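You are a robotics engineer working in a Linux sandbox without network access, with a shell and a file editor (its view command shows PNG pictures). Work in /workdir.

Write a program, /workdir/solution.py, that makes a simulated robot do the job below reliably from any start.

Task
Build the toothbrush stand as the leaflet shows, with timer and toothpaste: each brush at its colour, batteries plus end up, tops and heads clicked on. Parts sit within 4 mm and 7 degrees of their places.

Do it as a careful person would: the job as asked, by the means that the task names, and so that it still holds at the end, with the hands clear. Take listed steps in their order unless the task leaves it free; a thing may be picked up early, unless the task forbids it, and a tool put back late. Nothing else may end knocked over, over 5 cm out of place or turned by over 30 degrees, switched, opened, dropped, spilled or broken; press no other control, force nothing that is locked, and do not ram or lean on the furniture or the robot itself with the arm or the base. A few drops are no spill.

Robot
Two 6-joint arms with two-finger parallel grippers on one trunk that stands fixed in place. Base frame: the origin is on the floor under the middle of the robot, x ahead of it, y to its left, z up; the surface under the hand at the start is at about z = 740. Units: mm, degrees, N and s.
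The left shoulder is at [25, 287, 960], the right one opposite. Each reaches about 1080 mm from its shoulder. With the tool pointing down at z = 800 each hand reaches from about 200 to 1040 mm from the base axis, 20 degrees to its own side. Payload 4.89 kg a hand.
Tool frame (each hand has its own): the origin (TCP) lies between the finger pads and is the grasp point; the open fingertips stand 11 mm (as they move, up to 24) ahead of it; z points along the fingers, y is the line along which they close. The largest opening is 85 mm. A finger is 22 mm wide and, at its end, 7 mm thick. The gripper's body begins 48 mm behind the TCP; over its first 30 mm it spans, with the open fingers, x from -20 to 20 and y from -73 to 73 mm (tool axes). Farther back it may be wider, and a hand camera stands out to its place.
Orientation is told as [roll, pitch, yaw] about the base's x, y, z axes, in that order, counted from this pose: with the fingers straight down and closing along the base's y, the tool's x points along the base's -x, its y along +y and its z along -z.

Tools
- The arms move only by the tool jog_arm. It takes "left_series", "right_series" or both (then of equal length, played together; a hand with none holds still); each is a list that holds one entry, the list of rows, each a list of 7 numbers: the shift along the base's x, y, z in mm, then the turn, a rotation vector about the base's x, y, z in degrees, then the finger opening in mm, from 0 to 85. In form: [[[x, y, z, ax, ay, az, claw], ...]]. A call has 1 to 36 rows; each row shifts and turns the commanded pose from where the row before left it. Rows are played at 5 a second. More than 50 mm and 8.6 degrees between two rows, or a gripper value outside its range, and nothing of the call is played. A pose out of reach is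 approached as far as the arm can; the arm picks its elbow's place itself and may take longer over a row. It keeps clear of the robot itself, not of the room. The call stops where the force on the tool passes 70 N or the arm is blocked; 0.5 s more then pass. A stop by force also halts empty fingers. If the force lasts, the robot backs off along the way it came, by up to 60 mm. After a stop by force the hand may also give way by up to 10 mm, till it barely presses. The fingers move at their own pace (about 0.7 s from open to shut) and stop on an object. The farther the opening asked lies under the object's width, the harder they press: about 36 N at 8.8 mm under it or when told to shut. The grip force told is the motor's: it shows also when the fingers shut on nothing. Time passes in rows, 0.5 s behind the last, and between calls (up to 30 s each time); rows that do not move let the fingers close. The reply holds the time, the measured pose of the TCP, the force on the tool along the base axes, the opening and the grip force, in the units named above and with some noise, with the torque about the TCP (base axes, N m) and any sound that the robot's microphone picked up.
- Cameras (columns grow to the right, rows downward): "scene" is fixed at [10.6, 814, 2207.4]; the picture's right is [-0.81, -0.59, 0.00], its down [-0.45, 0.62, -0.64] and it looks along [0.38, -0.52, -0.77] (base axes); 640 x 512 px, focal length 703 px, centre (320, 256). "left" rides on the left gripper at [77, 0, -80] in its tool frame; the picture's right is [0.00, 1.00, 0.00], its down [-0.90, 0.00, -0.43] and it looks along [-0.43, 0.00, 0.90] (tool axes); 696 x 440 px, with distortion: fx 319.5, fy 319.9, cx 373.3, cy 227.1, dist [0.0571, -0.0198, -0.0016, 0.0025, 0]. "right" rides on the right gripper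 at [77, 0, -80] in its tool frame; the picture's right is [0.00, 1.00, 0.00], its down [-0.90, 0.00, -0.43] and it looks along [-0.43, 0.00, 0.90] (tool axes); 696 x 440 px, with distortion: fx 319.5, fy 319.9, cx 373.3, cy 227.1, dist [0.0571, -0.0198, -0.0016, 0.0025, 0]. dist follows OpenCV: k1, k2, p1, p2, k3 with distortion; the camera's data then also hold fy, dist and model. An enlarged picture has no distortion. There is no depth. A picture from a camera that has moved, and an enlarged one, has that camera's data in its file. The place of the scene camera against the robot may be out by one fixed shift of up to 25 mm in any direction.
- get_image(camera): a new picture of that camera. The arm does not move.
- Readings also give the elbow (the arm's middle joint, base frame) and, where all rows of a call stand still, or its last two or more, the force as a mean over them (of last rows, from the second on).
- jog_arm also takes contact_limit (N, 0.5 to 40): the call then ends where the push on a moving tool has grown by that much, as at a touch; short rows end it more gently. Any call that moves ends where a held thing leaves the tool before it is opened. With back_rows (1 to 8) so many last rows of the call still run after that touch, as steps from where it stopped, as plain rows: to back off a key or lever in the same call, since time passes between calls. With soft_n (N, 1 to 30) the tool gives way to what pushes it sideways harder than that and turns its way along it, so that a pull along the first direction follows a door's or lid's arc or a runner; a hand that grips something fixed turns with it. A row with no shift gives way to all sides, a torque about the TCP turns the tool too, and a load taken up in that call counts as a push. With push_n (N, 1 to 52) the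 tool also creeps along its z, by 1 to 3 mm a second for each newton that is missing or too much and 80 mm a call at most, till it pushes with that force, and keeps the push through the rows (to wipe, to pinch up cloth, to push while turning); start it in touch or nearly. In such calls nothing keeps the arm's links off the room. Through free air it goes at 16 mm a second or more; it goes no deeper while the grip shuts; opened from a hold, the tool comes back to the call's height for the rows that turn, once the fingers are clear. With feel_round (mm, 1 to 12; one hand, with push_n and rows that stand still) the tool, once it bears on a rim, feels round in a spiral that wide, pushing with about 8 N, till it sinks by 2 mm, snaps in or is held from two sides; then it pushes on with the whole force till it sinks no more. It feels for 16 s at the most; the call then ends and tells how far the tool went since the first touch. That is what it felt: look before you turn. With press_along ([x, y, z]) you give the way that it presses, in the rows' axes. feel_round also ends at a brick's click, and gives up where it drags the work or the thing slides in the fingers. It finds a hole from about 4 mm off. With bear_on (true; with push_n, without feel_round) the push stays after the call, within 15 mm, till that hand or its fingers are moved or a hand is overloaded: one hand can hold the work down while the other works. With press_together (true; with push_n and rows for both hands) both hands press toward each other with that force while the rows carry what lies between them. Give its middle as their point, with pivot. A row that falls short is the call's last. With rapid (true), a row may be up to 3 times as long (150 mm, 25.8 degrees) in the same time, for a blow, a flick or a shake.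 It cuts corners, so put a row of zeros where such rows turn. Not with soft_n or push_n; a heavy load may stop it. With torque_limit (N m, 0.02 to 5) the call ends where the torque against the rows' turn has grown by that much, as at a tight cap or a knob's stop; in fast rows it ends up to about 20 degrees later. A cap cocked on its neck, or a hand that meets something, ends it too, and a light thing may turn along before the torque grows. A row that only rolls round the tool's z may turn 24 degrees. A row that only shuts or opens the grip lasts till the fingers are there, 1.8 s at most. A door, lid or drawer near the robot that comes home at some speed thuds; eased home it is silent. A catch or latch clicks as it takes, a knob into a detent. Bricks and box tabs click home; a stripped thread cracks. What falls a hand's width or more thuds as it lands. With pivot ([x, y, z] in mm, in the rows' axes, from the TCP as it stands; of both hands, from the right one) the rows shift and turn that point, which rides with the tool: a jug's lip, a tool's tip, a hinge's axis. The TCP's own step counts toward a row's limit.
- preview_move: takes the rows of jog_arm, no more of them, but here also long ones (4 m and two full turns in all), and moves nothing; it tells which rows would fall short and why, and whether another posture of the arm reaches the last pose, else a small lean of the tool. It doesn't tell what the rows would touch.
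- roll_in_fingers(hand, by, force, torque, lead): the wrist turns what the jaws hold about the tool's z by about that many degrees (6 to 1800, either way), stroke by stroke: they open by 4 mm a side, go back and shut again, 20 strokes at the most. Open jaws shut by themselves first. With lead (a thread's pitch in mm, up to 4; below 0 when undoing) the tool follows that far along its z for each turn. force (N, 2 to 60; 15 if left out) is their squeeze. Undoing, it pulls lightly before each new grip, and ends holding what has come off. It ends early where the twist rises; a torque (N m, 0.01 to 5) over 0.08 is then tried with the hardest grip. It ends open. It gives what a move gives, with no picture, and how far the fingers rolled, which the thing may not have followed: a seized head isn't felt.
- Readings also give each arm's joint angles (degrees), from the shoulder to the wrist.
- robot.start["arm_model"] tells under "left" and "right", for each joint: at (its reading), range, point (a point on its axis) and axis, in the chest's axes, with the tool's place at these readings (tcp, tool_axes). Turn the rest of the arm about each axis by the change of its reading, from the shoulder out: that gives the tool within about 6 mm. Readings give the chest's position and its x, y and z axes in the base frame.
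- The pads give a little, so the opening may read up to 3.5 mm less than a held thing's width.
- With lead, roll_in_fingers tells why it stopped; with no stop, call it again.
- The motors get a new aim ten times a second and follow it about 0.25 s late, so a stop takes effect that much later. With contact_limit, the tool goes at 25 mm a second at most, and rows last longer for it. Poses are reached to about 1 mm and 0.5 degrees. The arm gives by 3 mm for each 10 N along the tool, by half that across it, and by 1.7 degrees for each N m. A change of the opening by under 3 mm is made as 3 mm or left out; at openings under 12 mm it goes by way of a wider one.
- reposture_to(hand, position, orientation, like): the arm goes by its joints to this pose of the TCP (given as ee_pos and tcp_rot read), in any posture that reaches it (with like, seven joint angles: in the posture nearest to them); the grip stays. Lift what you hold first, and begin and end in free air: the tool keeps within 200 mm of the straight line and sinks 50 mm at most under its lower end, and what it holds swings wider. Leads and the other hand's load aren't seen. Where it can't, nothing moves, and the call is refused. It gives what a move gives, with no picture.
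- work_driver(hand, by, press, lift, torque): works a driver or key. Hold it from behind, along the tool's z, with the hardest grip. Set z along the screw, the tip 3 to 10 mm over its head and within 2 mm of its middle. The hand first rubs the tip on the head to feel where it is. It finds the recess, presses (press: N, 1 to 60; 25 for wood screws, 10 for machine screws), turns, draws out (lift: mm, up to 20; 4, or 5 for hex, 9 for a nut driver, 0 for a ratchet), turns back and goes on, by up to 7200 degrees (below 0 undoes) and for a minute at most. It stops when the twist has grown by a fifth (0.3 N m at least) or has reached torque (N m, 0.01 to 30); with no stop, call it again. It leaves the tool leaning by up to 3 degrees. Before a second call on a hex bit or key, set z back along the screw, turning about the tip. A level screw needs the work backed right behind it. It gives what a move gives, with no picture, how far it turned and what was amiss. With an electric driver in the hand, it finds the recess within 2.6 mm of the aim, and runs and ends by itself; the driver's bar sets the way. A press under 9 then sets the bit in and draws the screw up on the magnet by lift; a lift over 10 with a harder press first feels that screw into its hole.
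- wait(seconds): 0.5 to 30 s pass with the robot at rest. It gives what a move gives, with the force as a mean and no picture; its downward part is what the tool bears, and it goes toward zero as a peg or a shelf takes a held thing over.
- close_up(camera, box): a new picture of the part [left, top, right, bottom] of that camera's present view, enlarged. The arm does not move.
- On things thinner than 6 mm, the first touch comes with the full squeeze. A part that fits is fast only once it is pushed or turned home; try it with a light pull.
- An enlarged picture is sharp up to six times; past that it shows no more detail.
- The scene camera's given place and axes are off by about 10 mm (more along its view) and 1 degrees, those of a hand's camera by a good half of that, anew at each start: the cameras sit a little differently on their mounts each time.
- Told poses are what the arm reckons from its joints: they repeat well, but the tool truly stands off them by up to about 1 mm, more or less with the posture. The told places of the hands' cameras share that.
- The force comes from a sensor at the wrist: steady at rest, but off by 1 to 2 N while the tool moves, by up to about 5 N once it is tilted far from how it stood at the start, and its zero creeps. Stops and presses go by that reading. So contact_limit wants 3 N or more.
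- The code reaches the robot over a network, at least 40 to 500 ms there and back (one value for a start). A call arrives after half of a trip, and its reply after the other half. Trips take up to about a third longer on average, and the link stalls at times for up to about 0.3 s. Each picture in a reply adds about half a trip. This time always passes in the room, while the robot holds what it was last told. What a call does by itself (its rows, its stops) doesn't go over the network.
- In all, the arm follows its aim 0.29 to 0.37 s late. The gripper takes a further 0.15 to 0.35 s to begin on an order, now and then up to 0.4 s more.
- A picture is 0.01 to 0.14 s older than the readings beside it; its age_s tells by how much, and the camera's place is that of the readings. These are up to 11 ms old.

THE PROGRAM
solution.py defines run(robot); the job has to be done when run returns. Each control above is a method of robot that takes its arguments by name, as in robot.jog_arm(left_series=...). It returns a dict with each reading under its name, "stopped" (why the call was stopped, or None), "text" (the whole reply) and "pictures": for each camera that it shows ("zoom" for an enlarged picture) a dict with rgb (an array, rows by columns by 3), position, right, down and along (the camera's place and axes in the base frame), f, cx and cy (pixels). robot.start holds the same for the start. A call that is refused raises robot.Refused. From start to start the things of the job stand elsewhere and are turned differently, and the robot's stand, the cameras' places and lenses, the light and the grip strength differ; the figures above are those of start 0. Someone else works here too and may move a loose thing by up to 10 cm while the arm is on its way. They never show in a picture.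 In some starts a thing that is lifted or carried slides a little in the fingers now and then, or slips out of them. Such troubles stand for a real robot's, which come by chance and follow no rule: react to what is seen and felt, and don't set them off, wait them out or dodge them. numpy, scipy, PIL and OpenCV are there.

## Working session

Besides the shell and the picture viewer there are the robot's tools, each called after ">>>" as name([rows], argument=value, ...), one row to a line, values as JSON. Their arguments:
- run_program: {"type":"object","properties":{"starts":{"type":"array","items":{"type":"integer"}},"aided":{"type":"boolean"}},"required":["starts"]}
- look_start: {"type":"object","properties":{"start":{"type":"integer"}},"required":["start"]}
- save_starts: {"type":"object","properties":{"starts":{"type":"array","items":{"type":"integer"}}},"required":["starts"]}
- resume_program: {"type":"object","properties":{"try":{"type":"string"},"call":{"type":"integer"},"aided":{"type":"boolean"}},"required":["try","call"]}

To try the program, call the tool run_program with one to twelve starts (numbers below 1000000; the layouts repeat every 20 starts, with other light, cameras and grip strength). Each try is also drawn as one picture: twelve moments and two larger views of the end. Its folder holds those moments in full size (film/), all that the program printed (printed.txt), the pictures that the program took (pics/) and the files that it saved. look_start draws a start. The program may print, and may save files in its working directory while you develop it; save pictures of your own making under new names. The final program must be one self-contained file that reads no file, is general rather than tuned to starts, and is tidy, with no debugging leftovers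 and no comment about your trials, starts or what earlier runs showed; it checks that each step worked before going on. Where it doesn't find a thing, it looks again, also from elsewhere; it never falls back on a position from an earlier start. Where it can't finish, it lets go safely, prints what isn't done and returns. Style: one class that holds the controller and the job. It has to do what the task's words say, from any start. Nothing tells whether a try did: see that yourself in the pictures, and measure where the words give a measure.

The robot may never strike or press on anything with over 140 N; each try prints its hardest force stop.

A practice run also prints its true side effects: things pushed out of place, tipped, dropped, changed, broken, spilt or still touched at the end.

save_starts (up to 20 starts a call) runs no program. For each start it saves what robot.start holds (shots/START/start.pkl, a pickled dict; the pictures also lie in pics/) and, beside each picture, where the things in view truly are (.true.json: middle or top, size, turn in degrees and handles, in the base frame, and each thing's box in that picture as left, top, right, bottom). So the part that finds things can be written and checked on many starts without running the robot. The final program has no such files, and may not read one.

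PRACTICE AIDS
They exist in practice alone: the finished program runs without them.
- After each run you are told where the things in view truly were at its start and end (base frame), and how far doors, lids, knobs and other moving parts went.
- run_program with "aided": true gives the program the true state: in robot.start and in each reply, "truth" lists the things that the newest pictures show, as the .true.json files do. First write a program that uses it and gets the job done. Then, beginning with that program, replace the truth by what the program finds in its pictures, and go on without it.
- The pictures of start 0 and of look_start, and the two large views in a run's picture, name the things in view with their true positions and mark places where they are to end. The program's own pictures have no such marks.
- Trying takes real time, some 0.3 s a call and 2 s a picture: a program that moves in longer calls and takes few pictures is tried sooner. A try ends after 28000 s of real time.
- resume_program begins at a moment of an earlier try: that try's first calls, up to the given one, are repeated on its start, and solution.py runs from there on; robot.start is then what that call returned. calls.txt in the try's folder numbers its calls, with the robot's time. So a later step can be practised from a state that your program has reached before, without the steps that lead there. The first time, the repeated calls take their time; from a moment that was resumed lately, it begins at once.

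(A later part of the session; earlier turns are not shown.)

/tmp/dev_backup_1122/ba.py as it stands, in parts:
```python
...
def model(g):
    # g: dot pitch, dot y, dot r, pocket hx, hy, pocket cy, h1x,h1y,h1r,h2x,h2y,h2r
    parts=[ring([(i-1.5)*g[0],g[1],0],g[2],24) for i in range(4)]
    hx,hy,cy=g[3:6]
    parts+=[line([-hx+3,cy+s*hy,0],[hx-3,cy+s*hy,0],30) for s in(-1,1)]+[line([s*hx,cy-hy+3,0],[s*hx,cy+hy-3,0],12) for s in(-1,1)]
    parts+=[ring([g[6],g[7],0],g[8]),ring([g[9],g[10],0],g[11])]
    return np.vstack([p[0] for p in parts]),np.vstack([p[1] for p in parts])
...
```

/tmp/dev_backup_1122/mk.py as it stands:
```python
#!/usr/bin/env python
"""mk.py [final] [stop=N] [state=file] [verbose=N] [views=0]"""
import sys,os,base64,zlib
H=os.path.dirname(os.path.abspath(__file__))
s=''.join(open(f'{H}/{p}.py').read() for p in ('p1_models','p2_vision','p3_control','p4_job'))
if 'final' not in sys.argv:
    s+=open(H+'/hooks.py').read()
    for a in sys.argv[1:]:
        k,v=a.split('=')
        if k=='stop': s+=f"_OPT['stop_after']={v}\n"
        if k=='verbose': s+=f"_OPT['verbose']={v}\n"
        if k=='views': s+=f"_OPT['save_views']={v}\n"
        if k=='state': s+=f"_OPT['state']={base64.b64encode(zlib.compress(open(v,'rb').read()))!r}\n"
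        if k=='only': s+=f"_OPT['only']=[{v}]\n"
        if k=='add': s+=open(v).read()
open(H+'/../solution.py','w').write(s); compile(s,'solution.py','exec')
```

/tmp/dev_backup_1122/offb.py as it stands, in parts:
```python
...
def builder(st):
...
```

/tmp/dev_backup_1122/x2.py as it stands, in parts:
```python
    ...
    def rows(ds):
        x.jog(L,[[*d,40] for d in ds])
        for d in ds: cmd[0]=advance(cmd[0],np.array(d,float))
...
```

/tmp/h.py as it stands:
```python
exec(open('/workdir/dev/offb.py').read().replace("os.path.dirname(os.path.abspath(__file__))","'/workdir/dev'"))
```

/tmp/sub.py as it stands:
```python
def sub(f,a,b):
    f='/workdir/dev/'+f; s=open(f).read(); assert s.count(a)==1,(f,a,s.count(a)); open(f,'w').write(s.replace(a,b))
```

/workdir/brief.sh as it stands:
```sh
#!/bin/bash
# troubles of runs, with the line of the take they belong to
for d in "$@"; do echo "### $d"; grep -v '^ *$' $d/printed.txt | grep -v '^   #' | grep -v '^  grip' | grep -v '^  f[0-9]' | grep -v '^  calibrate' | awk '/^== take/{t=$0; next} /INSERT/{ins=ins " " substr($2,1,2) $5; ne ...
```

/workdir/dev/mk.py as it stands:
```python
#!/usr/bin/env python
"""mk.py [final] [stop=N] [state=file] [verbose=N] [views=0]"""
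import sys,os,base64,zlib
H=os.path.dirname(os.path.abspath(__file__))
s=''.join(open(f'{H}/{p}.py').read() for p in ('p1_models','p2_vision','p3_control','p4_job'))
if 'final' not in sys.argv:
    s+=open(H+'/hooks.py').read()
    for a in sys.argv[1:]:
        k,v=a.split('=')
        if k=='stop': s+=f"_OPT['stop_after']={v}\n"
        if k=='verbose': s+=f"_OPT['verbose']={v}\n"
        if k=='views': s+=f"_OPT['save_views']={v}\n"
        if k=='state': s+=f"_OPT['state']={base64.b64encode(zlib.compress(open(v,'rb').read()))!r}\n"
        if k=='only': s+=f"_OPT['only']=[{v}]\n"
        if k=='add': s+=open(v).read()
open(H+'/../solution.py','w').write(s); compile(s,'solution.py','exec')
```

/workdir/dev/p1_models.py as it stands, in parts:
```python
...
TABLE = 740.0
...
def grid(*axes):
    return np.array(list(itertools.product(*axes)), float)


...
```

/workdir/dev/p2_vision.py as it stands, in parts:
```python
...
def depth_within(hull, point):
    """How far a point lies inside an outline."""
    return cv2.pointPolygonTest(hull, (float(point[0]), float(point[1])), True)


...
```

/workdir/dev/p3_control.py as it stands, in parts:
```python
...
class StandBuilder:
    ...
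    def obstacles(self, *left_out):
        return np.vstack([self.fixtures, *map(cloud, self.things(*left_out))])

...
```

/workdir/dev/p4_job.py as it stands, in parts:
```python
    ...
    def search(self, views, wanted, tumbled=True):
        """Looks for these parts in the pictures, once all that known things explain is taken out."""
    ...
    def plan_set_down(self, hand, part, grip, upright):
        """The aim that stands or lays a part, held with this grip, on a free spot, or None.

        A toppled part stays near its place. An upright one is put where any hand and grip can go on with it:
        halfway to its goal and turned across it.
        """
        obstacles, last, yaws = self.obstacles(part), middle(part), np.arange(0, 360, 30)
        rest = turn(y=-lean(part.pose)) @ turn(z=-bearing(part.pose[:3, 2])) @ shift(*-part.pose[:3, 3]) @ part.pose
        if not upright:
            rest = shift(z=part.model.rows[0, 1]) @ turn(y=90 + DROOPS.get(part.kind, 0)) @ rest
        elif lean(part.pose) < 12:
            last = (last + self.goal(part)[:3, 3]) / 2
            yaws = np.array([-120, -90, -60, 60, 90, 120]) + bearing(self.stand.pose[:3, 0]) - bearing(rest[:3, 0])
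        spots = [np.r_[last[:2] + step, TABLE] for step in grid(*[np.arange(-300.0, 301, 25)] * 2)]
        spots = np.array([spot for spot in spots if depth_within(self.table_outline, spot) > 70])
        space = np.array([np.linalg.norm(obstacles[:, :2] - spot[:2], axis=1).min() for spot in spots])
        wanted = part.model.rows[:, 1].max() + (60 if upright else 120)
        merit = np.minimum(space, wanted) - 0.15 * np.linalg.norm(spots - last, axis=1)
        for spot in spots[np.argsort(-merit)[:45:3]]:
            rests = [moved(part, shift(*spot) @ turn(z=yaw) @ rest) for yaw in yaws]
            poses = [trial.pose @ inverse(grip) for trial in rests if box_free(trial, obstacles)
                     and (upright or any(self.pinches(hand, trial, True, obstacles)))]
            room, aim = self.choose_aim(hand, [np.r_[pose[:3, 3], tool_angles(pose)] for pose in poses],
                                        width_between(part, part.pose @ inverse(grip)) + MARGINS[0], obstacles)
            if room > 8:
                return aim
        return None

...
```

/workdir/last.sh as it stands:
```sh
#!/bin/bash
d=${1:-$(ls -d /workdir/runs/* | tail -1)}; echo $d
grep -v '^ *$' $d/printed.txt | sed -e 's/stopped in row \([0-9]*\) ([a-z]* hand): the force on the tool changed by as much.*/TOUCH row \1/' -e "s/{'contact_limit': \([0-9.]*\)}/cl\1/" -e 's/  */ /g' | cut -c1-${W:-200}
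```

```bash
cd /workdir; W=200 ./last.sh runs/039_start164 | sed -n '/== take top red call 270/,/== take top yellow/p' | head -48; echo; W=200 ./last.sh runs/039_start165 | sed -n '/== take top red call 242/,/found top/p;/== take top blue call 432/,/== take head/p' | head -40
```

```text
== take top red call 270 t 511.3 wall 566
 both ways 3 score 0.94 [0.0, 0.0, 0.0]
 f046_grasp_top_red share 0.97 moved [-0.33 -0.11 0.08 -0.06 0.1 0.04] at [ 476.98 -429.2 752.01] vs truth [-0.14 -0.29 0.15] yaw 29.1/118.0 tilt 91.2/91
 #284 t541.7 r n6 d[ 0. 0. -30.09] cl8.0 -> [458.4, -440.5, 766.7] [-0.1, 0.1, -147.9] F[0.8, 0.8, 1.0] o39.6/0.0 
 #285 t543.3 r n1 d[0. 0. 0.] -> [458.4, -440.5, 766.8] [-0.1, 0.1, -147.9] F[0.5, 1.1, 1.0] o22.9/36.9 
 #287 t555.7 r n27 d[ 0. 0. -40.04] cl4.0 -> [414.7, -600.9, 767.0] [0.1, -0.3, -0.2] F[0.9, 1.0, -0.4] o22.9/36.6 TOUCH row 19
 #288 t557.0 r n1 d[0. 0. 0.] -> [414.8, -600.9, 767.0] [0.1, -0.3, -0.2] F[0.5, 0.5, 0.1] o39.6/0.0 
 both ways 3 score 0.98 [0.0, 0.0, 0.0]
 f047_grasp_top_red share 0.98 moved [-0.04 -0.17 -0.31 0. 0.02 0. ] at [ 392.8 -601.02 751.44] vs truth [ 0.3 0.04 -0.22] yaw 167.0/-94.0 tilt 90.9/91
 #302 t580.6 r n6 d[ 0. 0. -29.89] cl8.0 -> [424.0, -600.9, 767.5] [-0.2, 45.1, 0.2] F[0.9, -0.2, 1.1] o39.2/0.2 
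 #303 t582.2 r n1 d[0. 0. 0.] -> [424.1, -600.9, 767.6] [-0.2, 45.1, 0.3] F[1.3, -0.2, 1.1] o22.9/36.9 
 #304 t587.2 r n22 d[-3.94 -8.21 53.54] -> [420.4, -608.7, 821.0] [-0.3, -45.1, 29.7] F[1.9, 2.1, -0.6] o0.0/28.2 stopped in row 21 (right hand): the held thing left the tool; the commanded pose is no
the red top: it slipped out of the fingers
 found top red 457,-622L
== take top red call 314 t 604.5 wall 669
 both ways 3 score 0.92 [0.0, 0.0, 0.0]
 f048_grasp_top_red share 0.98 moved [-0.13 0.01 -0.19 0.02 -0.03 -0.17] at [ 423.74 -647.43 751.79] vs truth [0.41 0.15 0.24] yaw -143.0/126.0 tilt 90.8/91
 #327 t628.2 r n6 d[ 0. 0. -30.08] cl8.0 -> [448.4, -628.7, 767.8] [-0.2, 45.0, 38.0] F[0.2, -0.1, 0.5] o38.9/0.0 
 #328 t629.6 r n1 d[0. 0. 0.] -> [448.4, -628.7, 767.9] [-0.2, 45.0, 38.0] F[0.2, -0.9, 0.6] o22.9/36.9 
 #329 t631.5 r n21 d[-5.91 -2.21 53. ] -> [448.2, -628.6, 801.6] [-0.3, 40.9, 37.7] F[0.4, -0.5, -0.1] o0.0/29.8 stopped in row 5 (right hand): the held thing left the tool; the commanded pose is now 
the red top: it slipped out of the fingers
 found top red 461,-623L
== take top red call 339 t 647.5 wall 713
 both ways 3 score 0.91 [0.0, 0.0, 0.0]
 f049_grasp_top_red share 0.98 moved [-0.54 0.35 -0.16 -0.03 0.03 -0.16] at [ 427.09 -647.78 751.75] vs truth [-0.11 -0.36 0.11] yaw -143.3/125.0 tilt 90.9/91
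 #352 t671.0 r n6 d[ 0. 0. -29.89] cl8.0 -> [452.2, -629.0, 767.3] [-0.1, 44.9, 37.8] F[0.0, -0.7, -0.1] o39.2/0.0 
 #353 t672.4 r n1 d[0. 0. 0.] -> [452.3, -629.0, 767.4] [-0.1, 44.9, 37.8] F[0.6, -0.6, -0.2] o22.9/37.3 
 #354 t674.3 r n21 d[-5.69 -1.82 53.43] -> [452.0, -628.9, 800.3] [-0.3, 41.8, 37.3] F[0.3, -0.2, 0.3] o0.0/27.2 stopped in row 5 (right hand): the held thing left the tool; the commanded pose is now 
the red top: it slipped out of the fingers
 found top red 456,-624L
== take top red call 364 t 690.2 wall 757
 both ways 3 score 0.95 [0.0, 0.0, 0.0]
 f050_grasp_top_red share 0.99 moved [-0.2 -0.11 -0.46 -0.02 0.03 0.03] at [ 421.63 -647.89 751.73] vs truth [0.5 0.07 0.08] yaw -146.2/123.0 tilt 90.9/91
 #377 t713.6 r n6 d[ 0. 0. -29.9] cl8.0 -> [447.4, -629.6, 767.7] [-0.2, 45.1, 35.0] F[-0.1, -0.8, 0.2] o39.2/0.2 
 #378 t715.2 r n1 d[0. 0. 0.] -> [447.4, -629.6, 767.8] [-0.2, 45.1, 35.0] F[-0.1, -0.6, 0.2] o22.9/37.0 
 f051_measure_grip_top_red share 0.98 moved [ 0.62 0.59 -0.25 -0.06 0.08 -0.01] at [ 455.86 -623.93 789.52] vs truth [0.8 0.25 0.02] yaw 30.1/-175.0 tilt 0.3/0
 grip True [10.69 0.1 34.01] axis [-41.04 0.1 -39.98] x [-39.98 0.16 41.04] colour 0.04
 #383 t726.2 r n17 d[ 0. 0. -25.25] cl4.0 -> [441.6, -632.8, 771.5] [-0.2, -45.8, 30.1] F[0.8, 1.6, -0.4] o22.9/36.7 TOUCH row 9
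 #384 t727.5 r n1 d[0. 0. 0.] -> [441.6, -632.9, 771.5] [0.5, -45.8, 29.6] F[1.5, 2.2, 0.1] o38.9/0.0 
 f052_confirm_top_red share 0.91 moved [-0. 0. -0. -0. -0. 0.] at [ 456.05 -624.1 740. ] vs truth [ 0.05 -0.1 0.5 ] yaw 30.1/-176.0 tilt 0.0/0
 f053_grasp_top_red share 0.94 moved [ 0.22 0.23 -0.13 -0.02 -0.03 0. ] at [ 456.27 -623.88 739.87] vs truth [0.25 0.14 0.37] yaw 30.1/-176.0 tilt 0.0/0
 #393 t742.9 r n15 d[ 0. 0. -75.03] cl8.0 -> [455.9, -623.8, 780.0] [0.1, 0.2, 0.0] F[0.3, 0.6, 0.8] o38.9/0.0 
 #394 t744.5 r n1 d[0. 0. 0.] -> [455.9, -623.8, 780.1] [0.1, 0.2, 0.0] F[0.4, 0.9, 0.6] o22.9/36.7 
 f054_measure_grip_top_red share 1.00 moved [ 0.04 0.33 0.23 0.02 -0.02 -0. ] at [489.87 -6.39 858.23] vs truth [-0.08 0.58 -0.28] yaw 19.5/174.0 tilt 0.1/0
 grip True [-0.27 -0.04 39.87] axis [ 0.2 0.1 -57.3] x [-49.57 28.75 -0.12] colour 1.00
 f055_measure_both_barrel_red share 0.94 moved [ 0.18 0.17 0. 0. 0. -0. ] at [490.88 -6.48 750.14] vs truth [-0.12 0.52 0.14] yaw -85.5/57.0 tilt 0.0/0
 #402 t767.7 r n26 d[ 0. 0. -32.97] cl8.0 -> [491.2, -6.1, 841.2] [0.0, 0.1, -10.6] F[-0.2, 0.7, 1.8] o22.9/36.8 TOUCH row 24
 #403 t771.3 r n14 d[ 0. 0. -26.19] cl40.0 -> [492.0, -5.8, 834.9] [0.2, -0.6, -10.6] F[1.1, 0.9, 3.4] o22.9/36.6 heard: snap TOUCH row 14

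== take top red call 242 t 466.2 wall 512
 both ways 3 score 0.89 [0.0, 0.0, 0.0]
 f045_grasp_top_red share 0.97 moved [-0.16 0.45 0.23 -0.09 -0.05 -0.08] at [ 620.81 -443.53 751.86] vs truth [-0.55 -0.08 0.07] yaw 116.3/-62.0 tilt 91.1/91
 #256 t497.4 r n6 d[ 0. 0. -30.12] cl8.0 -> [631.9, -463.9, 766.8] [-0.3, 0.0, -61.4] F[0.7, -0.7, 1.5] o39.1/0.1 
 #257 t498.9 r n1 d[0. 0. 0.] -> [631.8, -463.8, 766.8] [-0.3, 0.0, -61.4] F[0.7, -0.4, 1.2] o22.9/36.5 
 #259 t508.4 r n27 d[ 0. 0. -39.93] cl4.0 -> [738.4, -655.9, 767.0] [0.1, -0.1, 0.4] F[0.9, 0.4, 1.0] o22.9/36.8 TOUCH row 19
 #260 t509.8 r n1 d[0. 0. 0.] -> [738.4, -655.9, 767.0] [0.1, -0.1, 0.4] F[0.6, 0.1, 1.0] o39.1/0.0 
 both ways 3 score 0.91 [0.0, 0.0, 0.0]
 f046_grasp_top_red share 0.95 moved [ 0.08 0.55 0.39 -0. 0.28 0.14] at [ 715.32 -657.6 751.71] vs truth [-0.19 0.81 -0.02] yaw 159.8/-84.0 tilt 91.0/91
 #275 t540.8 r n6 d[ 0. 0. -29.84] cl8.0 -> [742.1, -658.2, 768.2] [0.1, -34.9, -179.6] F[2.4, 0.6, 0.0] o39.1/0.0 
 #276 t542.5 r n1 d[0. 0. 0.] -> [742.1, -658.2, 768.3] [0.1, -34.9, -179.6] F[1.7, 0.5, 0.3] o22.9/37.1 
 #277 t545.0 r n36 d[17.81 11.92 35.17] -> [742.5, -658.2, 798.3] [0.3, -34.3, -177.8] F[2.5, 0.9, 0.2] o0.0/27.2 stopped in row 5 (right hand): the held thing left the tool; the commanded pose is now
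the red top: it slipped out of the fingers
 found top red 756,-667L
== take top blue call 432 t 890.1 wall 1053
 both ways 3 score 0.91 [0.0, 0.0, 0.0]
 f069_grasp_top_blue share 0.98 moved [-0.01 -0.02 -0.24 -0. 0.06 -0.13] at [ 457.26 -533.33 751.69] 
 #445 t915.2 r n6 d[ 0. 0. -29.87] cl8.0 -> [489.3, -532.1, 767.2] [0.0, 45.2, 2.9] F[2.6, 0.0, -0.4] o39.1/0.1 
 #446 t916.8 r n1 d[0. 0. 0.] -> [489.3, -532.1, 767.3] [0.0, 45.2, 2.9] F[2.3, -0.2, -0.4] o22.9/37.0 
 #447 t919.0 r n30 d[19.13 0.08 54.26] -> [489.5, -531.8, 898.0] [-0.1, 45.0, 3.0] F[2.1, 0.1, -0.8] o0.0/28.9 heard: thud stopped in row 6 (right hand): the held thing left the tool; the commanded po
the blue top: it slipped out of the fingers
 found top blu 502,-541L
== take top blue call 457 t 934.3 wall 1099
 both ways 3 score 0.95 [0.0, 0.0, 0.0]
 f070_grasp_top_blue share 0.99 moved [-0.07 -0.02 0.06 -0.01 0.13 0.03] at [ 460.16 -544.76 751.71] 
 #470 t958.8 r n6 d[ 0. 0. -30.04] cl8.0 -> [491.3, -542.2, 767.8] [-0.1, 44.9, 5.0] F[2.0, 0.0, -0.5] o39.1/0.0 
 #471 t960.4 r n1 d[0. 0. 0.] -> [491.3, -542.3, 767.9] [-0.1, 44.9, 5.0] F[1.9, -0.1, -0.4] o22.9/36.9 
 #472 t962.6 r n28 d[18.53 0.67 53.48] -> [491.4, -542.0, 895.4] [-0.1, 44.7, 5.0] F[2.2, 0.3, -0.9] o0.0/28.4 heard: thud stopped in row 6 (right hand): the held thing left the tool; the commanded po
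the blue top: it slipped out of the fingers
 found top blu 495,-551L
== take top blue call 482 t 978.1 wall 1144
 both ways 3 score 0.94 [0.0, 0.0, 0.0]
 f071_grasp_top_blue share 0.98 moved [ 0.31 0.03 0.35 -0.01 0.09 -0.03] at [ 454.48 -556.81 751.8 ] 
 #495 t1002.5 r n6 d[ 0. 0. -29.92] cl8.0 -> [485.2, -552.7, 767.4] [0.0, 45.0, 7.6] F[3.0, 0.1, 0.0] o39.1/0.0 
 #496 t1004.0 r n1 d[0. 0. 0.] -> [485.2, -552.6, 767.4] [0.0, 45.0, 7.6] F[3.1, 0.1, 0.2] o22.3/36.6 
 f072_measure_grip_top_blue share 0.94 moved [-0.52 0.05 0.26 -0.03 0.72 -0.03] at [ 519.13 -551.23 789.99] 
 grip True [11.04 -0.04 32.88] axis [-41.11 -0.14 -39.91] x [-39.91 -0.1 41.11] colour 0.15
 #501 t1016.7 r n17 d[ 0. 0. -24.83] cl4.0 -> [503.2, -551.1, 771.4] [-0.4, -45.8, 0.4] F[-1.5, -1.2, 3.4] o22.9/36.8 TOUCH row 9
 #502 t1018.1 r n1 d[0. 0. 0.] -> [503.2, -551.1, 771.4] [-0.4, -45.8, 0.4] F[-2.0, -1.3, 1.9] o38.3/0.0 
 f073_confirm_top_blue share 0.92 moved [-0. -0. -0. -0. 0. -0.] at [ 518.27 -552.04 740. ] 
```

```bash
cd /workdir; cat > /tmp/slips.py <<'E'
import glob,re,collections,sys
N=collections.Counter(); S=collections.defaultdict(list)
for d in sorted(glob.glob('runs/0[2-9]*_*')):
    if d<'runs/028' : continue
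    try: L=open(d+'/printed.txt').read().split('\n')
    except Exception: continue
    key=None; kind=None; ev=[]
    for i,l in enumerate(L):
        m=re.match(r'  f\d+_grasp_([a-z]+)_',l)
        if m: kind=m[1]; armed=True
        m=re.match(r'   #(\d+) t([\d.]+) . n1 d\[0. 0. 0.\]  -> \[.*?\] \[(.*?)\] F.* o([\d.]+)/([\d.]+)',l)
        if m and float(m[5])>15 and kind:
            r=[float(v) for v in m[3].split(',')]; key=(kind,'tilted' if max(abs(r[0]),abs(r[1]))>10 else 'down'); N[key]+=1; t0=float(m[2]); g=float(m[5]); c0=int(m[1])
        if 'held thing left' in l and key:
            m=re.match(r'   #(\d+) t([\d.]+)',l); row=re.search(r'row (\d+)',l)[1]
            S[key].append(f"{d[5:8]}/{d.split('start')[1]}:c{int(m[1])-c0}r{row}g{g:.0f}")
for k in sorted(N): print(k,N[k],len(S[k]),' '.join(S[k]))
E
python /tmp/slips.py
```

```text
('barrel', 'down') 211 0 
('barrel', 'tilted') 37 0 
('battery', 'down') 168 2 032/122:c1r6g43 032/122:c1r8g42
('battery', 'tilted') 7 0 
('head', 'down') 151 1 038/172:c1r7g43
('head', 'tilted') 8 0 
('liner', 'down') 58 0 
('paste', 'down') 39 1 029/118:c1r5g47
('paste', 'tilted') 2 0 
('timer', 'down') 40 0 
('timer', 'tilted') 2 0 
('top', 'down') 196 3 032/122:c1r8g43 032/125:c1r18g51 038/172:c1r19g43
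('top', 'tilted') 166 13 029/114:c1r6g50 032/125:c1r8g51 035/153:c1r5g42 035/159:c1r6g42 035/159:c4r5g43 035/159:c5r3g43 035/159:c1r9g43 039/164:c1r21g37 039/164:c1r5g37 039/164:c1r5g37 039/165:c1r5g37 039/165:c1r6g37 039/165:c1r6g37
```

```bash
cd /workdir; grep -h 'INSERT \(top\|head\)' runs/03[2-9]*/printed.txt | awk '{print $2,$6}' | sort | uniq -c; grep -h 'INSERT \(top\|head\).*False' runs/03[2-9]*/printed.txt | head; grep -h 'heard' runs/03[2-9]*/printed.txt | sed 's/.*heard/heard/; s/stopped.*//' | sort | uniq -c; python - <<'E'
exec(open('/tmp/h.py').read())
for s in (164,165):
    b=builder(sorted(glob.glob(f'/workdir/runs/039_start{s}/state_*'))[0]); h=b.table_outline.reshape(-1,2); print(h.min(0),h.max(0),[round(depth_within(b.table_outline,p)) for p in ((415,-601),(457,-622),(738,-656))])
E
```

```text
    101 head True
      1 top False
    108 top True
  INSERT top blue left 2.5 False
    209 heard: snap 
      7 heard: thud 
      1 heard: thud, thud 
[ 282. -820.] [1028.  610.] [132, 174, 163]
[ 432. -870.] [1030.  562.] [-18, 24, 214]
```

```bash
cd /workdir/dev; python - <<'E'
exec(open('/tmp/sub.py').read())
sub('p4_job.py','''        spots = [np.r_[last[:2] + step, TABLE] for step in grid(*[np.arange(-300.0, 301, 25)] * 2)]
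        spots = np.array([spot for spot in spots if depth_within(self.table_outline, spot) > 70])
        space = np.array([np.linalg.norm(obstacles[:, :2] - spot[:2], axis=1).min() for spot in spots])
        wanted = part.model.rows[:, 1].max() + (60 if upright else 120)
        merit = np.minimum(space, wanted) - 0.15 * np.linalg.norm(spots - last, axis=1)
''','''        spots = np.r_[last[:2], TABLE] + grid(*[np.arange(-300.0, 301, 25)] * 2, [0])
        depths = np.array([depth_within(self.table_outline, spot) for spot in spots])
        spots, depths = spots[depths > 70], depths[depths > 70]
        space = np.array([np.linalg.norm(obstacles[:, :2] - spot[:2], axis=1).min() for spot in spots])
        wanted = part.model.rows[:, 1].max() + (60 if upright else 120)
        merit = np.minimum(space, wanted) + 0.3 * np.minimum(depths, 150) - 0.15 * np.linalg.norm(spots - last, axis=1)
''')
E
python mk.py; cat full.py | head -70; (timeout 560 python full.py 0,1,2,3,4,5,6,7,8,9 1 > /tmp/fa.txt 2>&1 & timeout 560 python full.py 10,11,12,13,14,15,16,17,18,19 1 > /tmp/fb.txt 2>&1; wait); cat /tmp/fa.txt /tmp/fb.txt | cut -c1-170
```

```text
"""full.py layouts seeds [move] : planning-only run of the whole job from a layout's first state"""
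import sys
_args=sys.argv[1:]; __name__='m'
exec(open('/workdir/dev/mock.py').read())
def first_state(layout):
    for d in sorted(glob.glob('/workdir/runs/0[23]*_start*'),reverse=True):
        if int(d.split('start')[1])%20!=layout: continue
        fs=sorted(glob.glob(d+'/state_*.pkl'),key=lambda f:int(f.split('_')[-1][:-4]))
        for f in fs[:1]:
            st=pickle.load(open(f,'rb'))
            if not any(x[1] for x in st['things']) and all(x[0] is not None for x in st['things']): return f
def setup(layout,seed,move):
    rng=np.random.default_rng(seed*100+layout); f=first_state(layout)
    if hasattr(B,'poses'): del B.poses
    b=builder(pickle.load(open(f,'rb')))
    b.poses={h:tool_pose(PARKED[h]) for h in HANDS}; b.poses[b.hand]=b.command; b.rows=0; b.log=[]; b.unreached={h:[] for h in HANDS}
    if move:
        for part in b.parts:
            if part.kind=='head' or rng.uniform()>move: continue
            for _ in range(50):
                a=rng.uniform(0,6.3); pose=shift(*rng.uniform(40,100)*np.array([np.cos(a),np.sin(a)]))@part.pose@turn(z=rng.uniform(-30,30)); pts=cloud(moved(part,pose))
                if min(depth_within(b.table_outline,p) for p in pts[::20])<10: continue
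                obs=b.obstacles(part); obs=obs[obs[:,2]<TABLE+130]
                if np.linalg.norm(nearby(obs,pose[:3,3])[:,None,:2]-pts[::5,:2],axis=-1).min(initial=99)<12: continue
                part.pose=pose; break
    return b,f
if _args:
  for layout in map(int,_args[0].split(',')):
    for seed in map(int,_args[1].split(',')):
        b,f=setup(layout,seed,float(_args[2]) if len(_args)>2 else 0); t0=time.time(); notes=[]
        for i,part in enumerate(b.parts):
            out=io.StringIO(); b.log=[]; m=middle(part)[:2].round()
            try:
                with _c.redirect_stdout(out): b.place(part)
                res=''
            except DeadEnd: res='FAIL'; part.pose=b.goal(part); part.fitted=True; b.held=None
            tr=[l.split(': ')[1] for l in out.getvalue().split('\n') if l]
            if res or tr or len(b.log)>(3 if part.kind=='top' else 1): notes.append(f"\n    {res} {i} {part.kind} {m} {' '.join(b.log)} { {x:tr.count(x) for x in tr} or ''}")
        print(layout,seed,f.split('/')[-2],'rows',b.rows,'%.0fs'%(time.time()-t0),''.join(notes),flush=True)
0 1 039_start160 rows 1839 36s 
1 1 039_start161 rows 1805 36s 
2 1 039_start162 rows 1526 32s 
3 1 039_start163 rows 1918 37s 
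4 1 039_start164 rows 1611 38s 
5 1 039_start165 rows 1983 45s 
6 1 037_start146 rows 1588 30s 
7 1 038_start167 rows 1751 30s 
8 1 032_start128 rows 2061 33s 
9 1 035_start149 rows 1782 28s 
10 1 038_start170 rows 1609 31s 
11 1 035_start151 rows 1696 35s 
12 1 038_start172 rows 1891 39s 
13 1 035_start153 rows 1715 38s 
14 1 029_start114 rows 1686 37s 
15 1 029_start115 rows 1645 38s 
16 1 037_start156 rows 1850 38s 
     8 battery [888.  54.] l-25 l0 
17 1 029_start117 rows 1727 31s 
18 1 032_start118 rows 1684 26s 
19 1 038_start179 rows 1941 37s 
     5 battery [699. 342.] l0 r0 {'the hand cannot get to its place with this grip': 1}
     14 head [ 764. -513.] r0 r0 {'the hand cannot get to its place with this grip': 1}
```

>>> run_program(starts=[166,168,169,171,173,174,175,176], aided=true)

```text
start 166: the program ran to its end; ended at 1140 s after 579 calls; force stops 0; side effects: none; picture: runs/040_start166/film.png
truly, at the start (base frame, mm): stone stand middle [631.0, 38.0, 753.0], turned -69.0 degrees; white liner middle [468.0, -50.0, 756.0], turned -89.0 degrees; red brush barrel middle [736.0, 447.0, 769.0], turned -30.0 degrees; brush battery middle [443.0, 508.0, 765.0], turned 86.0 degrees; yellow brush barrel middle [767.0, 165.0, 769.0], turned 121.0 degrees; brush battery middle [523.0, 376.0, 765.0], turned -75.0 degrees; green brush barrel middle [581.0, 404.0, 769.0], turned -48.0 degrees; brush battery middle [492.0, 132.0, 765.0], turned 38.0 degrees; blue brush barrel middle [428.0, 369.0, 769.0], turned 73.0 degrees; brush battery middle [768.0, 52.0, 765.0], turned -11.0 degrees; sand timer middle [497.0, 210.0, 782.0], turned 144.0 degrees; mint toothpaste middle [461.0, -306.0, 800.0], turned 123.0 degrees; red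 motor top middle [609.0, -313.0, 781.0], turned -94.0 degrees; red brush head middle [694.0, -392.0, 789.0], turned -124.0 degrees; yellow motor top middle [617.0, -502.0, 751.0], turned -100.0 degrees; yellow brush head middle [718.0, -356.0, 789.0], turned -124.0 degrees
truly, at the end (base frame, mm): stone stand middle [631.0, 38.0, 753.0], turned -69.0 degrees; white liner middle [631.0, 38.0, 762.0], turned -69.0 degrees; red brush barrel middle [602.0, 116.0, 779.0], turned -27.0 degrees; brush battery middle [661.0, -38.0, 795.0], turned 88.0 degrees; yellow brush barrel middle [622.0, 64.0, 779.0], turned 97.0 degrees; brush battery middle [622.0, 64.0, 795.0], turned -69.0 degrees; green brush barrel middle [641.0, 12.0, 779.0], turned -71.0 degrees; brush battery middle [641.0, 12.0, 795.0], turned 52.0 degrees; blue brush barrel middle [660.0, -38.0, 779.0], turned 48.0 degrees; brush battery middle [602.0, 115.0, 795.0], turned -13.0 degrees; sand timer middle [581.0, 171.0, 788.0], turned 105.0 degrees; mint toothpaste middle [682.0, -97.0, 806.0], turned 111.0 degrees; red motor top middle [602.0, 116.0, 842.0], turned -123.0 degrees; red brush head middle [600.0, 115.0, 902.0], turned -70.0 degrees; yellow motor top middle [622.0, 64.0, 842.0], turned 156.0 degrees; yellow brush head middle [619.0, 63.0, 902.0], turned -69.0 degrees

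start 168: the program ran to its end; ended at 1157 s after 596 calls; force stops 0; side effects: none; picture: runs/040_start168/film.png
truly, at the start (base frame, mm): stone stand middle [537.0, 38.0, 753.0], turned -85.0 degrees; white liner middle [419.0, -182.0, 756.0], turned 92.0 degrees; red brush barrel middle [488.0, 253.0, 769.0], turned 170.0 degrees; brush battery middle [692.0, 362.0, 765.0], turned 166.0 degrees; yellow brush barrel middle [579.0, 484.0, 769.0], turned 122.0 degrees; brush battery middle [533.0, 391.0, 765.0], turned -143.0 degrees; green brush barrel middle [417.0, 172.0, 769.0], turned 106.0 degrees; brush battery middle [449.0, 391.0, 765.0], turned -159.0 degrees; blue brush barrel middle [663.0, 202.0, 769.0], turned -25.0 degrees; brush battery middle [656.0, -36.0, 765.0], turned 57.0 degrees; sand timer middle [401.0, 111.0, 782.0], turned -84.0 degrees; mint toothpaste middle [362.0, -233.0, 800.0], turned -81.0 degrees; red motor top middle [538.0, -315.0, 751.0], turned 170.0 degrees; red brush head middle [621.0, -345.0, 789.0], turned -91.0 degrees; yellow motor top middle [522.0, -457.0, 751.0], turned -41.0 degrees; yellow brush head middle [622.0, -301.0, 789.0], turned -91.0 degrees
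truly, at the end (base frame, mm): stone stand middle [537.0, 38.0, 753.0], turned -85.0 degrees; white liner middle [537.0, 38.0, 762.0], turned 95.0 degrees; red brush barrel middle [530.0, 120.0, 779.0], turned -156.0 degrees; brush battery middle [540.0, 11.0, 795.0], turned 170.0 degrees; yellow brush barrel middle [534.0, 66.0, 779.0], turned 84.0 degrees; brush battery middle [530.0, 121.0, 795.0], turned -125.0 degrees; green brush barrel middle [540.0, 11.0, 779.0], turned 34.0 degrees; brush battery middle [534.0, 66.0, 795.0], turned -161.0 degrees; blue brush barrel middle [544.0, -43.0, 779.0], turned -68.0 degrees; brush battery middle [544.0, -43.0, 795.0], turned 55.0 degrees; sand timer middle [525.0, 180.0, 788.0], turned -140.0 degrees; mint toothpaste middle [549.0, -105.0, 806.0], turned -86.0 degrees; red motor top middle [530.0, 120.0, 842.0], turned -96.0 degrees; red brush head middle [527.0, 120.0, 902.0], turned -85.0 degrees; yellow motor top middle [534.0, 66.0, 842.0], turned -94.0 degrees; yellow brush head middle [532.0, 66.0, 902.0], turned -86.0 degrees

start 169: the program ran to its end; ended at 1106 s after 584 calls; force stops 0; side effects: none; picture: runs/040_start169/film.png
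truly, at the start (base frame, mm): stone stand middle [543.0, -5.0, 753.0], turned -90.0 degrees; white liner middle [425.0, -81.0, 756.0], turned -69.0 degrees; red brush barrel middle [687.0, 175.0, 769.0], turned -66.0 degrees; brush battery middle [552.0, 234.0, 765.0], turned 136.0 degrees; yellow brush barrel middle [514.0, 311.0, 769.0], turned -27.0 degrees; brush battery middle [691.0, -8.0, 765.0], turned 59.0 degrees; green brush barrel middle [449.0, 206.0, 769.0], turned -114.0 degrees; brush battery middle [614.0, 75.0, 765.0], turned -4.0 degrees; blue brush barrel middle [533.0, 453.0, 769.0], turned -12.0 degrees; brush battery middle [762.0, 353.0, 765.0], turned 127.0 degrees; sand timer middle [367.0, 236.0, 782.0], turned 177.0 degrees; mint toothpaste middle [394.0, -347.0, 800.0], turned 171.0 degrees; red motor top middle [595.0, -316.0, 751.0], turned -106.0 degrees; red brush head middle [660.0, -418.0, 789.0], turned -89.0 degrees; yellow motor top middle [464.0, -493.0, 751.0], turned -40.0 degrees; yellow brush head middle [659.0, -374.0, 789.0], turned -89.0 degrees
truly, at the end (base frame, mm): stone stand middle [543.0, -5.0, 753.0], turned -90.0 degrees; white liner middle [542.0, -5.0, 762.0], turned 90.0 degrees; red brush barrel middle [543.0, 77.0, 779.0], turned -67.0 degrees; brush battery middle [543.0, -88.0, 795.0], turned 135.0 degrees; yellow brush barrel middle [543.0, 22.0, 779.0], turned 20.0 degrees; brush battery middle [543.0, 77.0, 795.0], turned 57.0 degrees; green brush barrel middle [543.0, -33.0, 779.0], turned -158.0 degrees; brush battery middle [543.0, 22.0, 795.0], turned 20.0 degrees; blue brush barrel middle [543.0, -88.0, 779.0], turned -55.0 degrees; brush battery middle [542.0, -33.0, 795.0], turned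 135.0 degrees; sand timer middle [543.0, 138.0, 788.0], turned 117.0 degrees; mint toothpaste middle [543.0, -148.0, 806.0], turned -92.0 degrees; red motor top middle [543.0, 77.0, 842.0], turned -178.0 degrees; red brush head middle [540.0, 77.0, 902.0], turned -90.0 degrees; yellow motor top middle [543.0, 22.0, 842.0], turned -70.0 degrees; yellow brush head middle [540.0, 22.0, 902.0], turned -91.0 degrees

start 171: the program ran to its end; ended at 1236 s after 573 calls; force stops 0; side effects: none; picture: runs/040_start171/film.png
truly, at the start (base frame, mm): stone stand middle [632.0, -98.0, 753.0], turned -92.0 degrees; white liner middle [748.0, 45.0, 756.0], turned 92.0 degrees; red brush barrel middle [886.0, 401.0, 769.0], turned 97.0 degrees; brush battery middle [604.0, 167.0, 765.0], turned -134.0 degrees; yellow brush barrel middle [525.0, 17.0, 769.0], turned 95.0 degrees; brush battery middle [825.0, 51.0, 765.0], turned 161.0 degrees; green brush barrel middle [518.0, 263.0, 769.0], turned 25.0 degrees; brush battery middle [642.0, 311.0, 765.0], turned 155.0 degrees; blue brush barrel middle [513.0, 448.0, 769.0], turned -107.0 degrees; brush battery middle [831.0, 0.0, 765.0], turned -81.0 degrees; sand timer middle [518.0, 178.0, 782.0], turned -141.0 degrees; mint toothpaste middle [536.0, -243.0, 800.0], turned -121.0 degrees; red motor top middle [504.0, -379.0, 751.0], turned -167.0 degrees; red brush head middle [754.0, -473.0, 789.0], turned -95.0 degrees; yellow motor top middle [660.0, -495.0, 751.0], turned -108.0 degrees; yellow brush head middle [758.0, -430.0, 789.0], turned -95.0 degrees
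truly, at the end (base frame, mm): stone stand middle [632.0, -98.0, 753.0], turned -92.0 degrees; white liner middle [632.0, -98.0, 762.0], turned 88.0 degrees; red brush barrel middle [636.0, -16.0, 779.0], turned 96.0 degrees; brush battery middle [636.0, -16.0, 795.0], turned -149.0 degrees; yellow brush barrel middle [633.0, -71.0, 779.0], turned 138.0 degrees; brush battery middle [633.0, -71.0, 795.0], turned 137.0 degrees; green brush barrel middle [631.0, -126.0, 779.0], turned 70.0 degrees; brush battery middle [629.0, -181.0, 795.0], turned 160.0 degrees; blue brush barrel middle [629.0, -181.0, 779.0], turned -65.0 degrees; brush battery middle [631.0, -126.0, 795.0], turned -71.0 degrees; sand timer middle [638.0, 44.0, 788.0], turned 157.0 degrees; mint toothpaste middle [627.0, -242.0, 806.0], turned -92.0 degrees; red motor top middle [636.0, -16.0, 842.0], turned 73.0 degrees; red brush head middle [633.0, -16.0, 902.0], turned -92.0 degrees; yellow motor top middle [633.0, -71.0, 842.0], turned -107.0 degrees; yellow brush head middle [630.0, -71.0, 902.0], turned -92.0 degrees

start 173: the program ran to its end; ended at 1137 s after 550 calls; force stops 0; side effects: none; picture: runs/040_start173/film.png
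truly, at the start (base frame, mm): stone stand middle [467.0, -24.0, 753.0], turned -88.0 degrees; white liner middle [366.0, -35.0, 756.0], turned -96.0 degrees; red brush barrel middle [369.0, 113.0, 769.0], turned -38.0 degrees; brush battery middle [525.0, 198.0, 765.0], turned -40.0 degrees; yellow brush barrel middle [310.0, 164.0, 769.0], turned 10.0 degrees; brush battery middle [362.0, 153.0, 765.0], turned -85.0 degrees; green brush barrel middle [417.0, 331.0, 769.0], turned 140.0 degrees; brush battery middle [428.0, 243.0, 765.0], turned 21.0 degrees; blue brush barrel middle [590.0, 16.0, 769.0], turned 68.0 degrees; brush battery middle [466.0, 413.0, 765.0], turned 3.0 degrees; sand timer middle [306.0, 22.0, 782.0], turned 95.0 degrees; mint toothpaste middle [412.0, -249.0, 800.0], turned 31.0 degrees; red motor top middle [522.0, -389.0, 751.0], turned 177.0 degrees; red brush head middle [626.0, -454.0, 789.0], turned -87.0 degrees; yellow motor top middle [462.0, -546.0, 751.0], turned 67.0 degrees; yellow brush head middle [624.0, -410.0, 789.0], turned -87.0 degrees
truly, at the end (base frame, mm): stone stand middle [467.0, -24.0, 753.0], turned -88.0 degrees; white liner middle [467.0, -24.0, 762.0], turned -88.0 degrees; red brush barrel middle [464.0, 59.0, 779.0], turned -110.0 degrees; brush battery middle [463.0, 59.0, 795.0], turned -46.0 degrees; yellow brush barrel middle [466.0, 3.0, 779.0], turned -31.0 degrees; green brush barrel middle [468.0, -52.0, 779.0], turned 98.0 degrees; brush battery middle [466.0, 3.0, 795.0], turned 14.0 degrees; blue brush barrel middle [470.0, -106.0, 779.0], turned 26.0 degrees; brush battery middle [468.0, -52.0, 795.0], turned 10.0 degrees; sand timer middle [462.0, 119.0, 788.0], turned 37.0 degrees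; mint toothpaste middle [471.0, -167.0, 806.0], turned 91.0 degrees; red motor top middle [464.0, 59.0, 842.0], turned -103.0 degrees; red brush head middle [461.0, 59.0, 902.0], turned -88.0 degrees; yellow motor top middle [466.0, 3.0, 842.0], turned 173.0 degrees; yellow brush head middle [464.0, 3.0, 902.0], turned -88.0 degrees; green motor top middle [468.0, -52.0, 842.0], turned -42.0 degrees

start 174: the program ran to its end; ended at 1100 s after 569 calls; force stops 0; side effects: none; picture: runs/040_start174/film.png
truly, at the start (base frame, mm): stone stand middle [573.0, 47.0, 753.0], turned -96.0 degrees; white liner middle [440.0, -7.0, 756.0], turned -71.0 degrees; red brush barrel middle [469.0, 210.0, 769.0], turned 11.0 degrees; brush battery middle [384.0, 198.0, 765.0], turned -107.0 degrees; yellow brush barrel middle [613.0, 499.0, 769.0], turned 109.0 degrees; brush battery middle [392.0, 301.0, 765.0], turned 144.0 degrees; green brush barrel middle [513.0, 519.0, 769.0], turned -62.0 degrees; brush battery middle [661.0, 168.0, 765.0], turned 88.0 degrees; blue brush barrel middle [725.0, 440.0, 769.0], turned -74.0 degrees; brush battery middle [672.0, 204.0, 765.0], turned 17.0 degrees; sand timer middle [468.0, 315.0, 782.0], turned -11.0 degrees; mint toothpaste middle [377.0, -245.0, 800.0], turned 9.0 degrees; red motor top middle [488.0, -296.0, 751.0], turned -49.0 degrees; red brush head middle [673.0, -339.0, 789.0], turned -78.0 degrees; yellow motor top middle [471.0, -392.0, 751.0], turned 165.0 degrees; yellow brush head middle [664.0, -295.0, 789.0], turned -78.0 degrees
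truly, at the end (base frame, mm): stone stand middle [573.0, 47.0, 753.0], turned -96.0 degrees; white liner middle [572.0, 47.0, 762.0], turned -97.0 degrees; red brush barrel middle [582.0, 129.0, 779.0], turned 7.0 degrees; yellow brush barrel middle [576.0, 74.0, 779.0], turned 144.0 degrees; green brush barrel middle [569.0, 20.0, 779.0], turned -23.0 degrees; brush battery middle [581.0, 129.0, 795.0], turned -10.0 degrees; blue brush barrel middle [563.0, -35.0, 779.0], turned -34.0 degrees; brush battery middle [570.0, 20.0, 795.0], turned 7.0 degrees; sand timer middle [589.0, 189.0, 788.0], turned -78.0 degrees; mint toothpaste middle [556.0, -96.0, 806.0], turned 83.0 degrees; red motor top middle [582.0, 129.0, 842.0], turned 124.0 degrees; red brush head middle [579.0, 129.0, 902.0], turned -97.0 degrees; yellow motor top middle [576.0, 74.0, 842.0], turned 44.0 degrees; yellow brush head middle [573.0, 75.0, 902.0], turned -97.0 degrees; green motor top middle [569.0, 20.0, 842.0], turned -141.0 degrees; green brush head middle [567.0, 20.0, 902.0], turned -97.0 degrees

start 175: the program ran to its end; ended at 1244 s after 602 calls; force stops 0; side effects: none; picture: runs/040_start175/film.png
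truly, at the start (base frame, mm): stone stand middle [571.0, 66.0, 753.0], turned -89.0 degrees; white liner middle [479.0, 45.0, 756.0], turned -89.0 degrees; red brush barrel middle [561.0, 419.0, 769.0], turned -178.0 degrees; brush battery middle [561.0, 379.0, 765.0], turned 76.0 degrees; yellow brush barrel middle [664.0, 97.0, 769.0], turned -87.0 degrees; brush battery middle [771.0, -31.0, 765.0], turned -10.0 degrees; green brush barrel middle [520.0, 372.0, 769.0], turned -128.0 degrees; brush battery middle [594.0, 325.0, 765.0], turned -121.0 degrees; blue brush barrel middle [745.0, 489.0, 769.0], turned 103.0 degrees; brush battery middle [775.0, 132.0, 765.0], turned -171.0 degrees; sand timer middle [417.0, 130.0, 782.0], turned 102.0 degrees; mint toothpaste middle [458.0, -120.0, 800.0], turned 155.0 degrees; red motor top middle [491.0, -232.0, 751.0], turned -97.0 degrees; red brush head middle [707.0, -257.0, 789.0], turned -89.0 degrees; yellow motor top middle [524.0, -372.0, 751.0], turned -10.0 degrees; yellow brush head middle [706.0, -213.0, 789.0], turned -89.0 degrees
truly, at the end (base frame, mm): stone stand middle [571.0, 66.0, 753.0], turned -89.0 degrees; white liner middle [572.0, 66.0, 762.0], turned -89.0 degrees; red brush barrel middle [571.0, 149.0, 779.0], turned -103.0 degrees; brush battery middle [573.0, -16.0, 795.0], turned 75.0 degrees; yellow brush barrel middle [572.0, 93.0, 779.0], turned -126.0 degrees; brush battery middle [571.0, 148.0, 795.0], turned -17.0 degrees; green brush barrel middle [572.0, 39.0, 779.0], turned -171.0 degrees; brush battery middle [572.0, 38.0, 795.0], turned -118.0 degrees; blue brush barrel middle [574.0, -16.0, 779.0], turned 59.0 degrees; brush battery middle [572.0, 93.0, 795.0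], turned -160.0 degrees; sand timer middle [570.0, 209.0, 788.0], turned 43.0 degrees; mint toothpaste middle [573.0, -77.0, 806.0], turned 90.0 degrees; red motor top middle [571.0, 149.0, 842.0], turned -134.0 degrees; red brush head middle [568.0, 149.0, 902.0], turned -90.0 degrees; yellow motor top middle [572.0, 93.0, 842.0], turned -134.0 degrees; yellow brush head middle [569.0, 93.0, 902.0], turned -90.0 degrees

start 176: the program ran to its end; ended at 1316 s after 615 calls; force stops 0; side effects: none; picture: runs/040_start176/film.png
truly, at the start (base frame, mm): stone stand middle [687.0, -28.0, 753.0], turned -71.0 degrees; white liner middle [511.0, -121.0, 756.0], turned 82.0 degrees; red brush barrel middle [560.0, 90.0, 769.0], turned 69.0 degrees; brush battery middle [621.0, 452.0, 765.0], turned 141.0 degrees; yellow brush barrel middle [847.0, 146.0, 769.0], turned 157.0 degrees; brush battery middle [629.0, 331.0, 765.0], turned -57.0 degrees; green brush barrel middle [823.0, 345.0, 769.0], turned -79.0 degrees; brush battery middle [846.0, 17.0, 765.0], turned 123.0 degrees; blue brush barrel middle [592.0, 258.0, 769.0], turned -153.0 degrees; brush battery middle [888.0, 53.0, 765.0], turned 88.0 degrees; sand timer middle [496.0, 78.0, 782.0], turned -161.0 degrees; mint toothpaste middle [478.0, -283.0, 800.0], turned 173.0 degrees; red motor top middle [611.0, -346.0, 751.0], turned -58.0 degrees; red brush head middle [709.0, -459.0, 789.0], turned -123.0 degrees; yellow motor top middle [616.0, -496.0, 751.0], turned 3.0 degrees; yellow brush head middle [733.0, -422.0, 789.0], turned -123.0 degrees
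truly, at the end (base frame, mm): stone stand middle [687.0, -28.0, 753.0], turned -71.0 degrees; white liner middle [686.0, -28.0, 762.0], turned 109.0 degrees; red brush barrel middle [659.0, 50.0, 779.0], turned 102.0 degrees; brush battery middle [714.0, -105.0, 795.0], turned 137.0 degrees; yellow brush barrel middle [678.0, -2.0, 779.0], turned 132.0 degrees; brush battery middle [677.0, -1.0, 795.0], turned -49.0 degrees; green brush barrel middle [696.0, -54.0, 779.0], turned -107.0 degrees; brush battery middle [696.0, -53.0, 795.0], turned 129.0 degrees; blue brush barrel middle [714.0, -105.0, 779.0], turned -177.0 degrees; brush battery middle [660.0, 50.0, 795.0], turned -78.0 degrees; sand timer middle [640.0, 108.0, 788.0], turned 159.0 degrees; mint toothpaste middle [734.0, -164.0, 806.0], turned -71.0 degrees; red motor top middle [659.0, 50.0, 842.0], turned 9.0 degrees; red brush head middle [657.0, 49.0, 902.0], turned -70.0 degrees; yellow motor top middle [678.0, -2.0, 842.0], turned 154.0 degrees; yellow brush head middle [676.0, -3.0, 902.0], turned -71.0 degrees
```

```bash
cd /workdir; cat > trb.sh <<'E'
#!/bin/bash
./brief.sh "$@" | grep -v 'both ways' | grep -v '^wall' | awk '/^== take/{t=$0; next} {if (t!="" && $0 !~ /^(The stand|wall|INS|###)/) print t; t=""; print}'
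E
chmod +x trb.sh; ./trb.sh runs/040_*; df -h /workdir | tail -1; du -sh runs
```

```text
### runs/040_start166
== take top blue call 348 t 669.1 wall 764
the blue top: it slipped out of the fingers
  found top blu 619,-388L
== take paste teal call 528 t 1034.2 wall 1248
the paste: it slipped out of the fingers
  found past tea 563,-287
The stand is complete.
INS li-0.1 ba0.3 ba0.1 ba0.0 ba0.1 ba-0.7 ba-0.2 ba-0.4 ba-0.1 to-6.0 to-0.0 to0.2 to-5.4 he-0.6 he-0.5 he-0.2 he0.1 ti-0.4 pa0.8
### runs/040_start168
== take top green call 348 t 656.6 wall 736
the green top: it slipped out of the fingers
  found top gre 519,-308L
The stand is complete.
INS li-0.1 ba-0.1 ba-0.1 ba-0.1 ba0.0 ba-0.1 ba-0.1 ba-0.5 ba-0.1 to-6.1 to-5.7 to-2.2 to-5.8 he-0.4 he-0.1 he0.4 he0.1 ti-0.6 pa0.2
### runs/040_start169
== take top red call 249 t 436.6 wall 459
the red top: it slipped out of the fingers
  found top red 826,-460L
The stand is complete.
INS li0.2 ba0.2 ba0.1 ba-0.1 ba0.2 ba0.0 ba0.4 ba-0.1 ba-0.2 to-5.4 to-5.3 to-1.9 to-5.5 he-0.5 he-1.6 he0.2 he-0.0 ti-0.6 pa0.3
### runs/040_start171
The stand is complete.
INS li-0.0 ba-0.1 ba0.2 ba-0.1 ba-0.1 ba0.6 ba-0.8 ba0.1 ba0.3 to-5.7 to-5.6 to-5.2 to-5.6 he-0.1 he0.2 he0.2 he-0.2 ti-0.5 pa0.1
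### runs/040_start173
The stand is complete.
INS li0.1 ba-0.1 ba0.0 ba0.0 ba0.3 ba0.3 ba0.3 ba0.1 ba-0.2 to-6.0 to-5.4 to-5.9 to-1.9 he0.1 he-0.1 he-0.2 he0.3 ti-0.3 pa0.0
### runs/040_start174
== take top red call 238 t 434.4 wall 455
the red top: it is no longer there
  found top red 429,-333L
The stand is complete.
INS li0.1 ba0.1 ba0.2 ba0.1 ba0.1 ba-0.3 ba-0.6 ba0.5 ba0.2 to-6.1 to-5.5 to-6.0 to-5.7 he0.0 he0.4 he0.1 he0.1 ti-0.2 pa-2.1
### runs/040_start175
== take paste teal call 529 t 1090.9 wall 1309
the paste: it did not go in
the paste: it did not go in
  found past tea 572,-201
The stand is complete.
INS li-0.0 ba-0.2 ba-0.2 ba-0.1 ba-0.2 ba0.5 ba-0.3 ba-0.0 ba-0.5 to-5.5 to-2.9 to-5.6 to-5.5 he1.1 he0.0 he0.3 he0.0 ti-0.6 pa1.3
### runs/040_start176
== take top red call 263 t 535.4 wall 545
the red top: it slipped out of the fingers
  found top red 554,-336L; top blu 520,-460L
The stand is complete.
INS li-0.1 ba-0.1 ba-0.4 ba0.1 ba0.1 ba0.6 ba-0.0 ba0.2 ba-0.0 to-5.6 to-4.5 to-4.9 to-5.3 he-0.1 he0.4 he0.1 he-0.2 ti-0.3 pa-0.1
/dev/vda        252G   15G   67G  19% /
13G	runs
```

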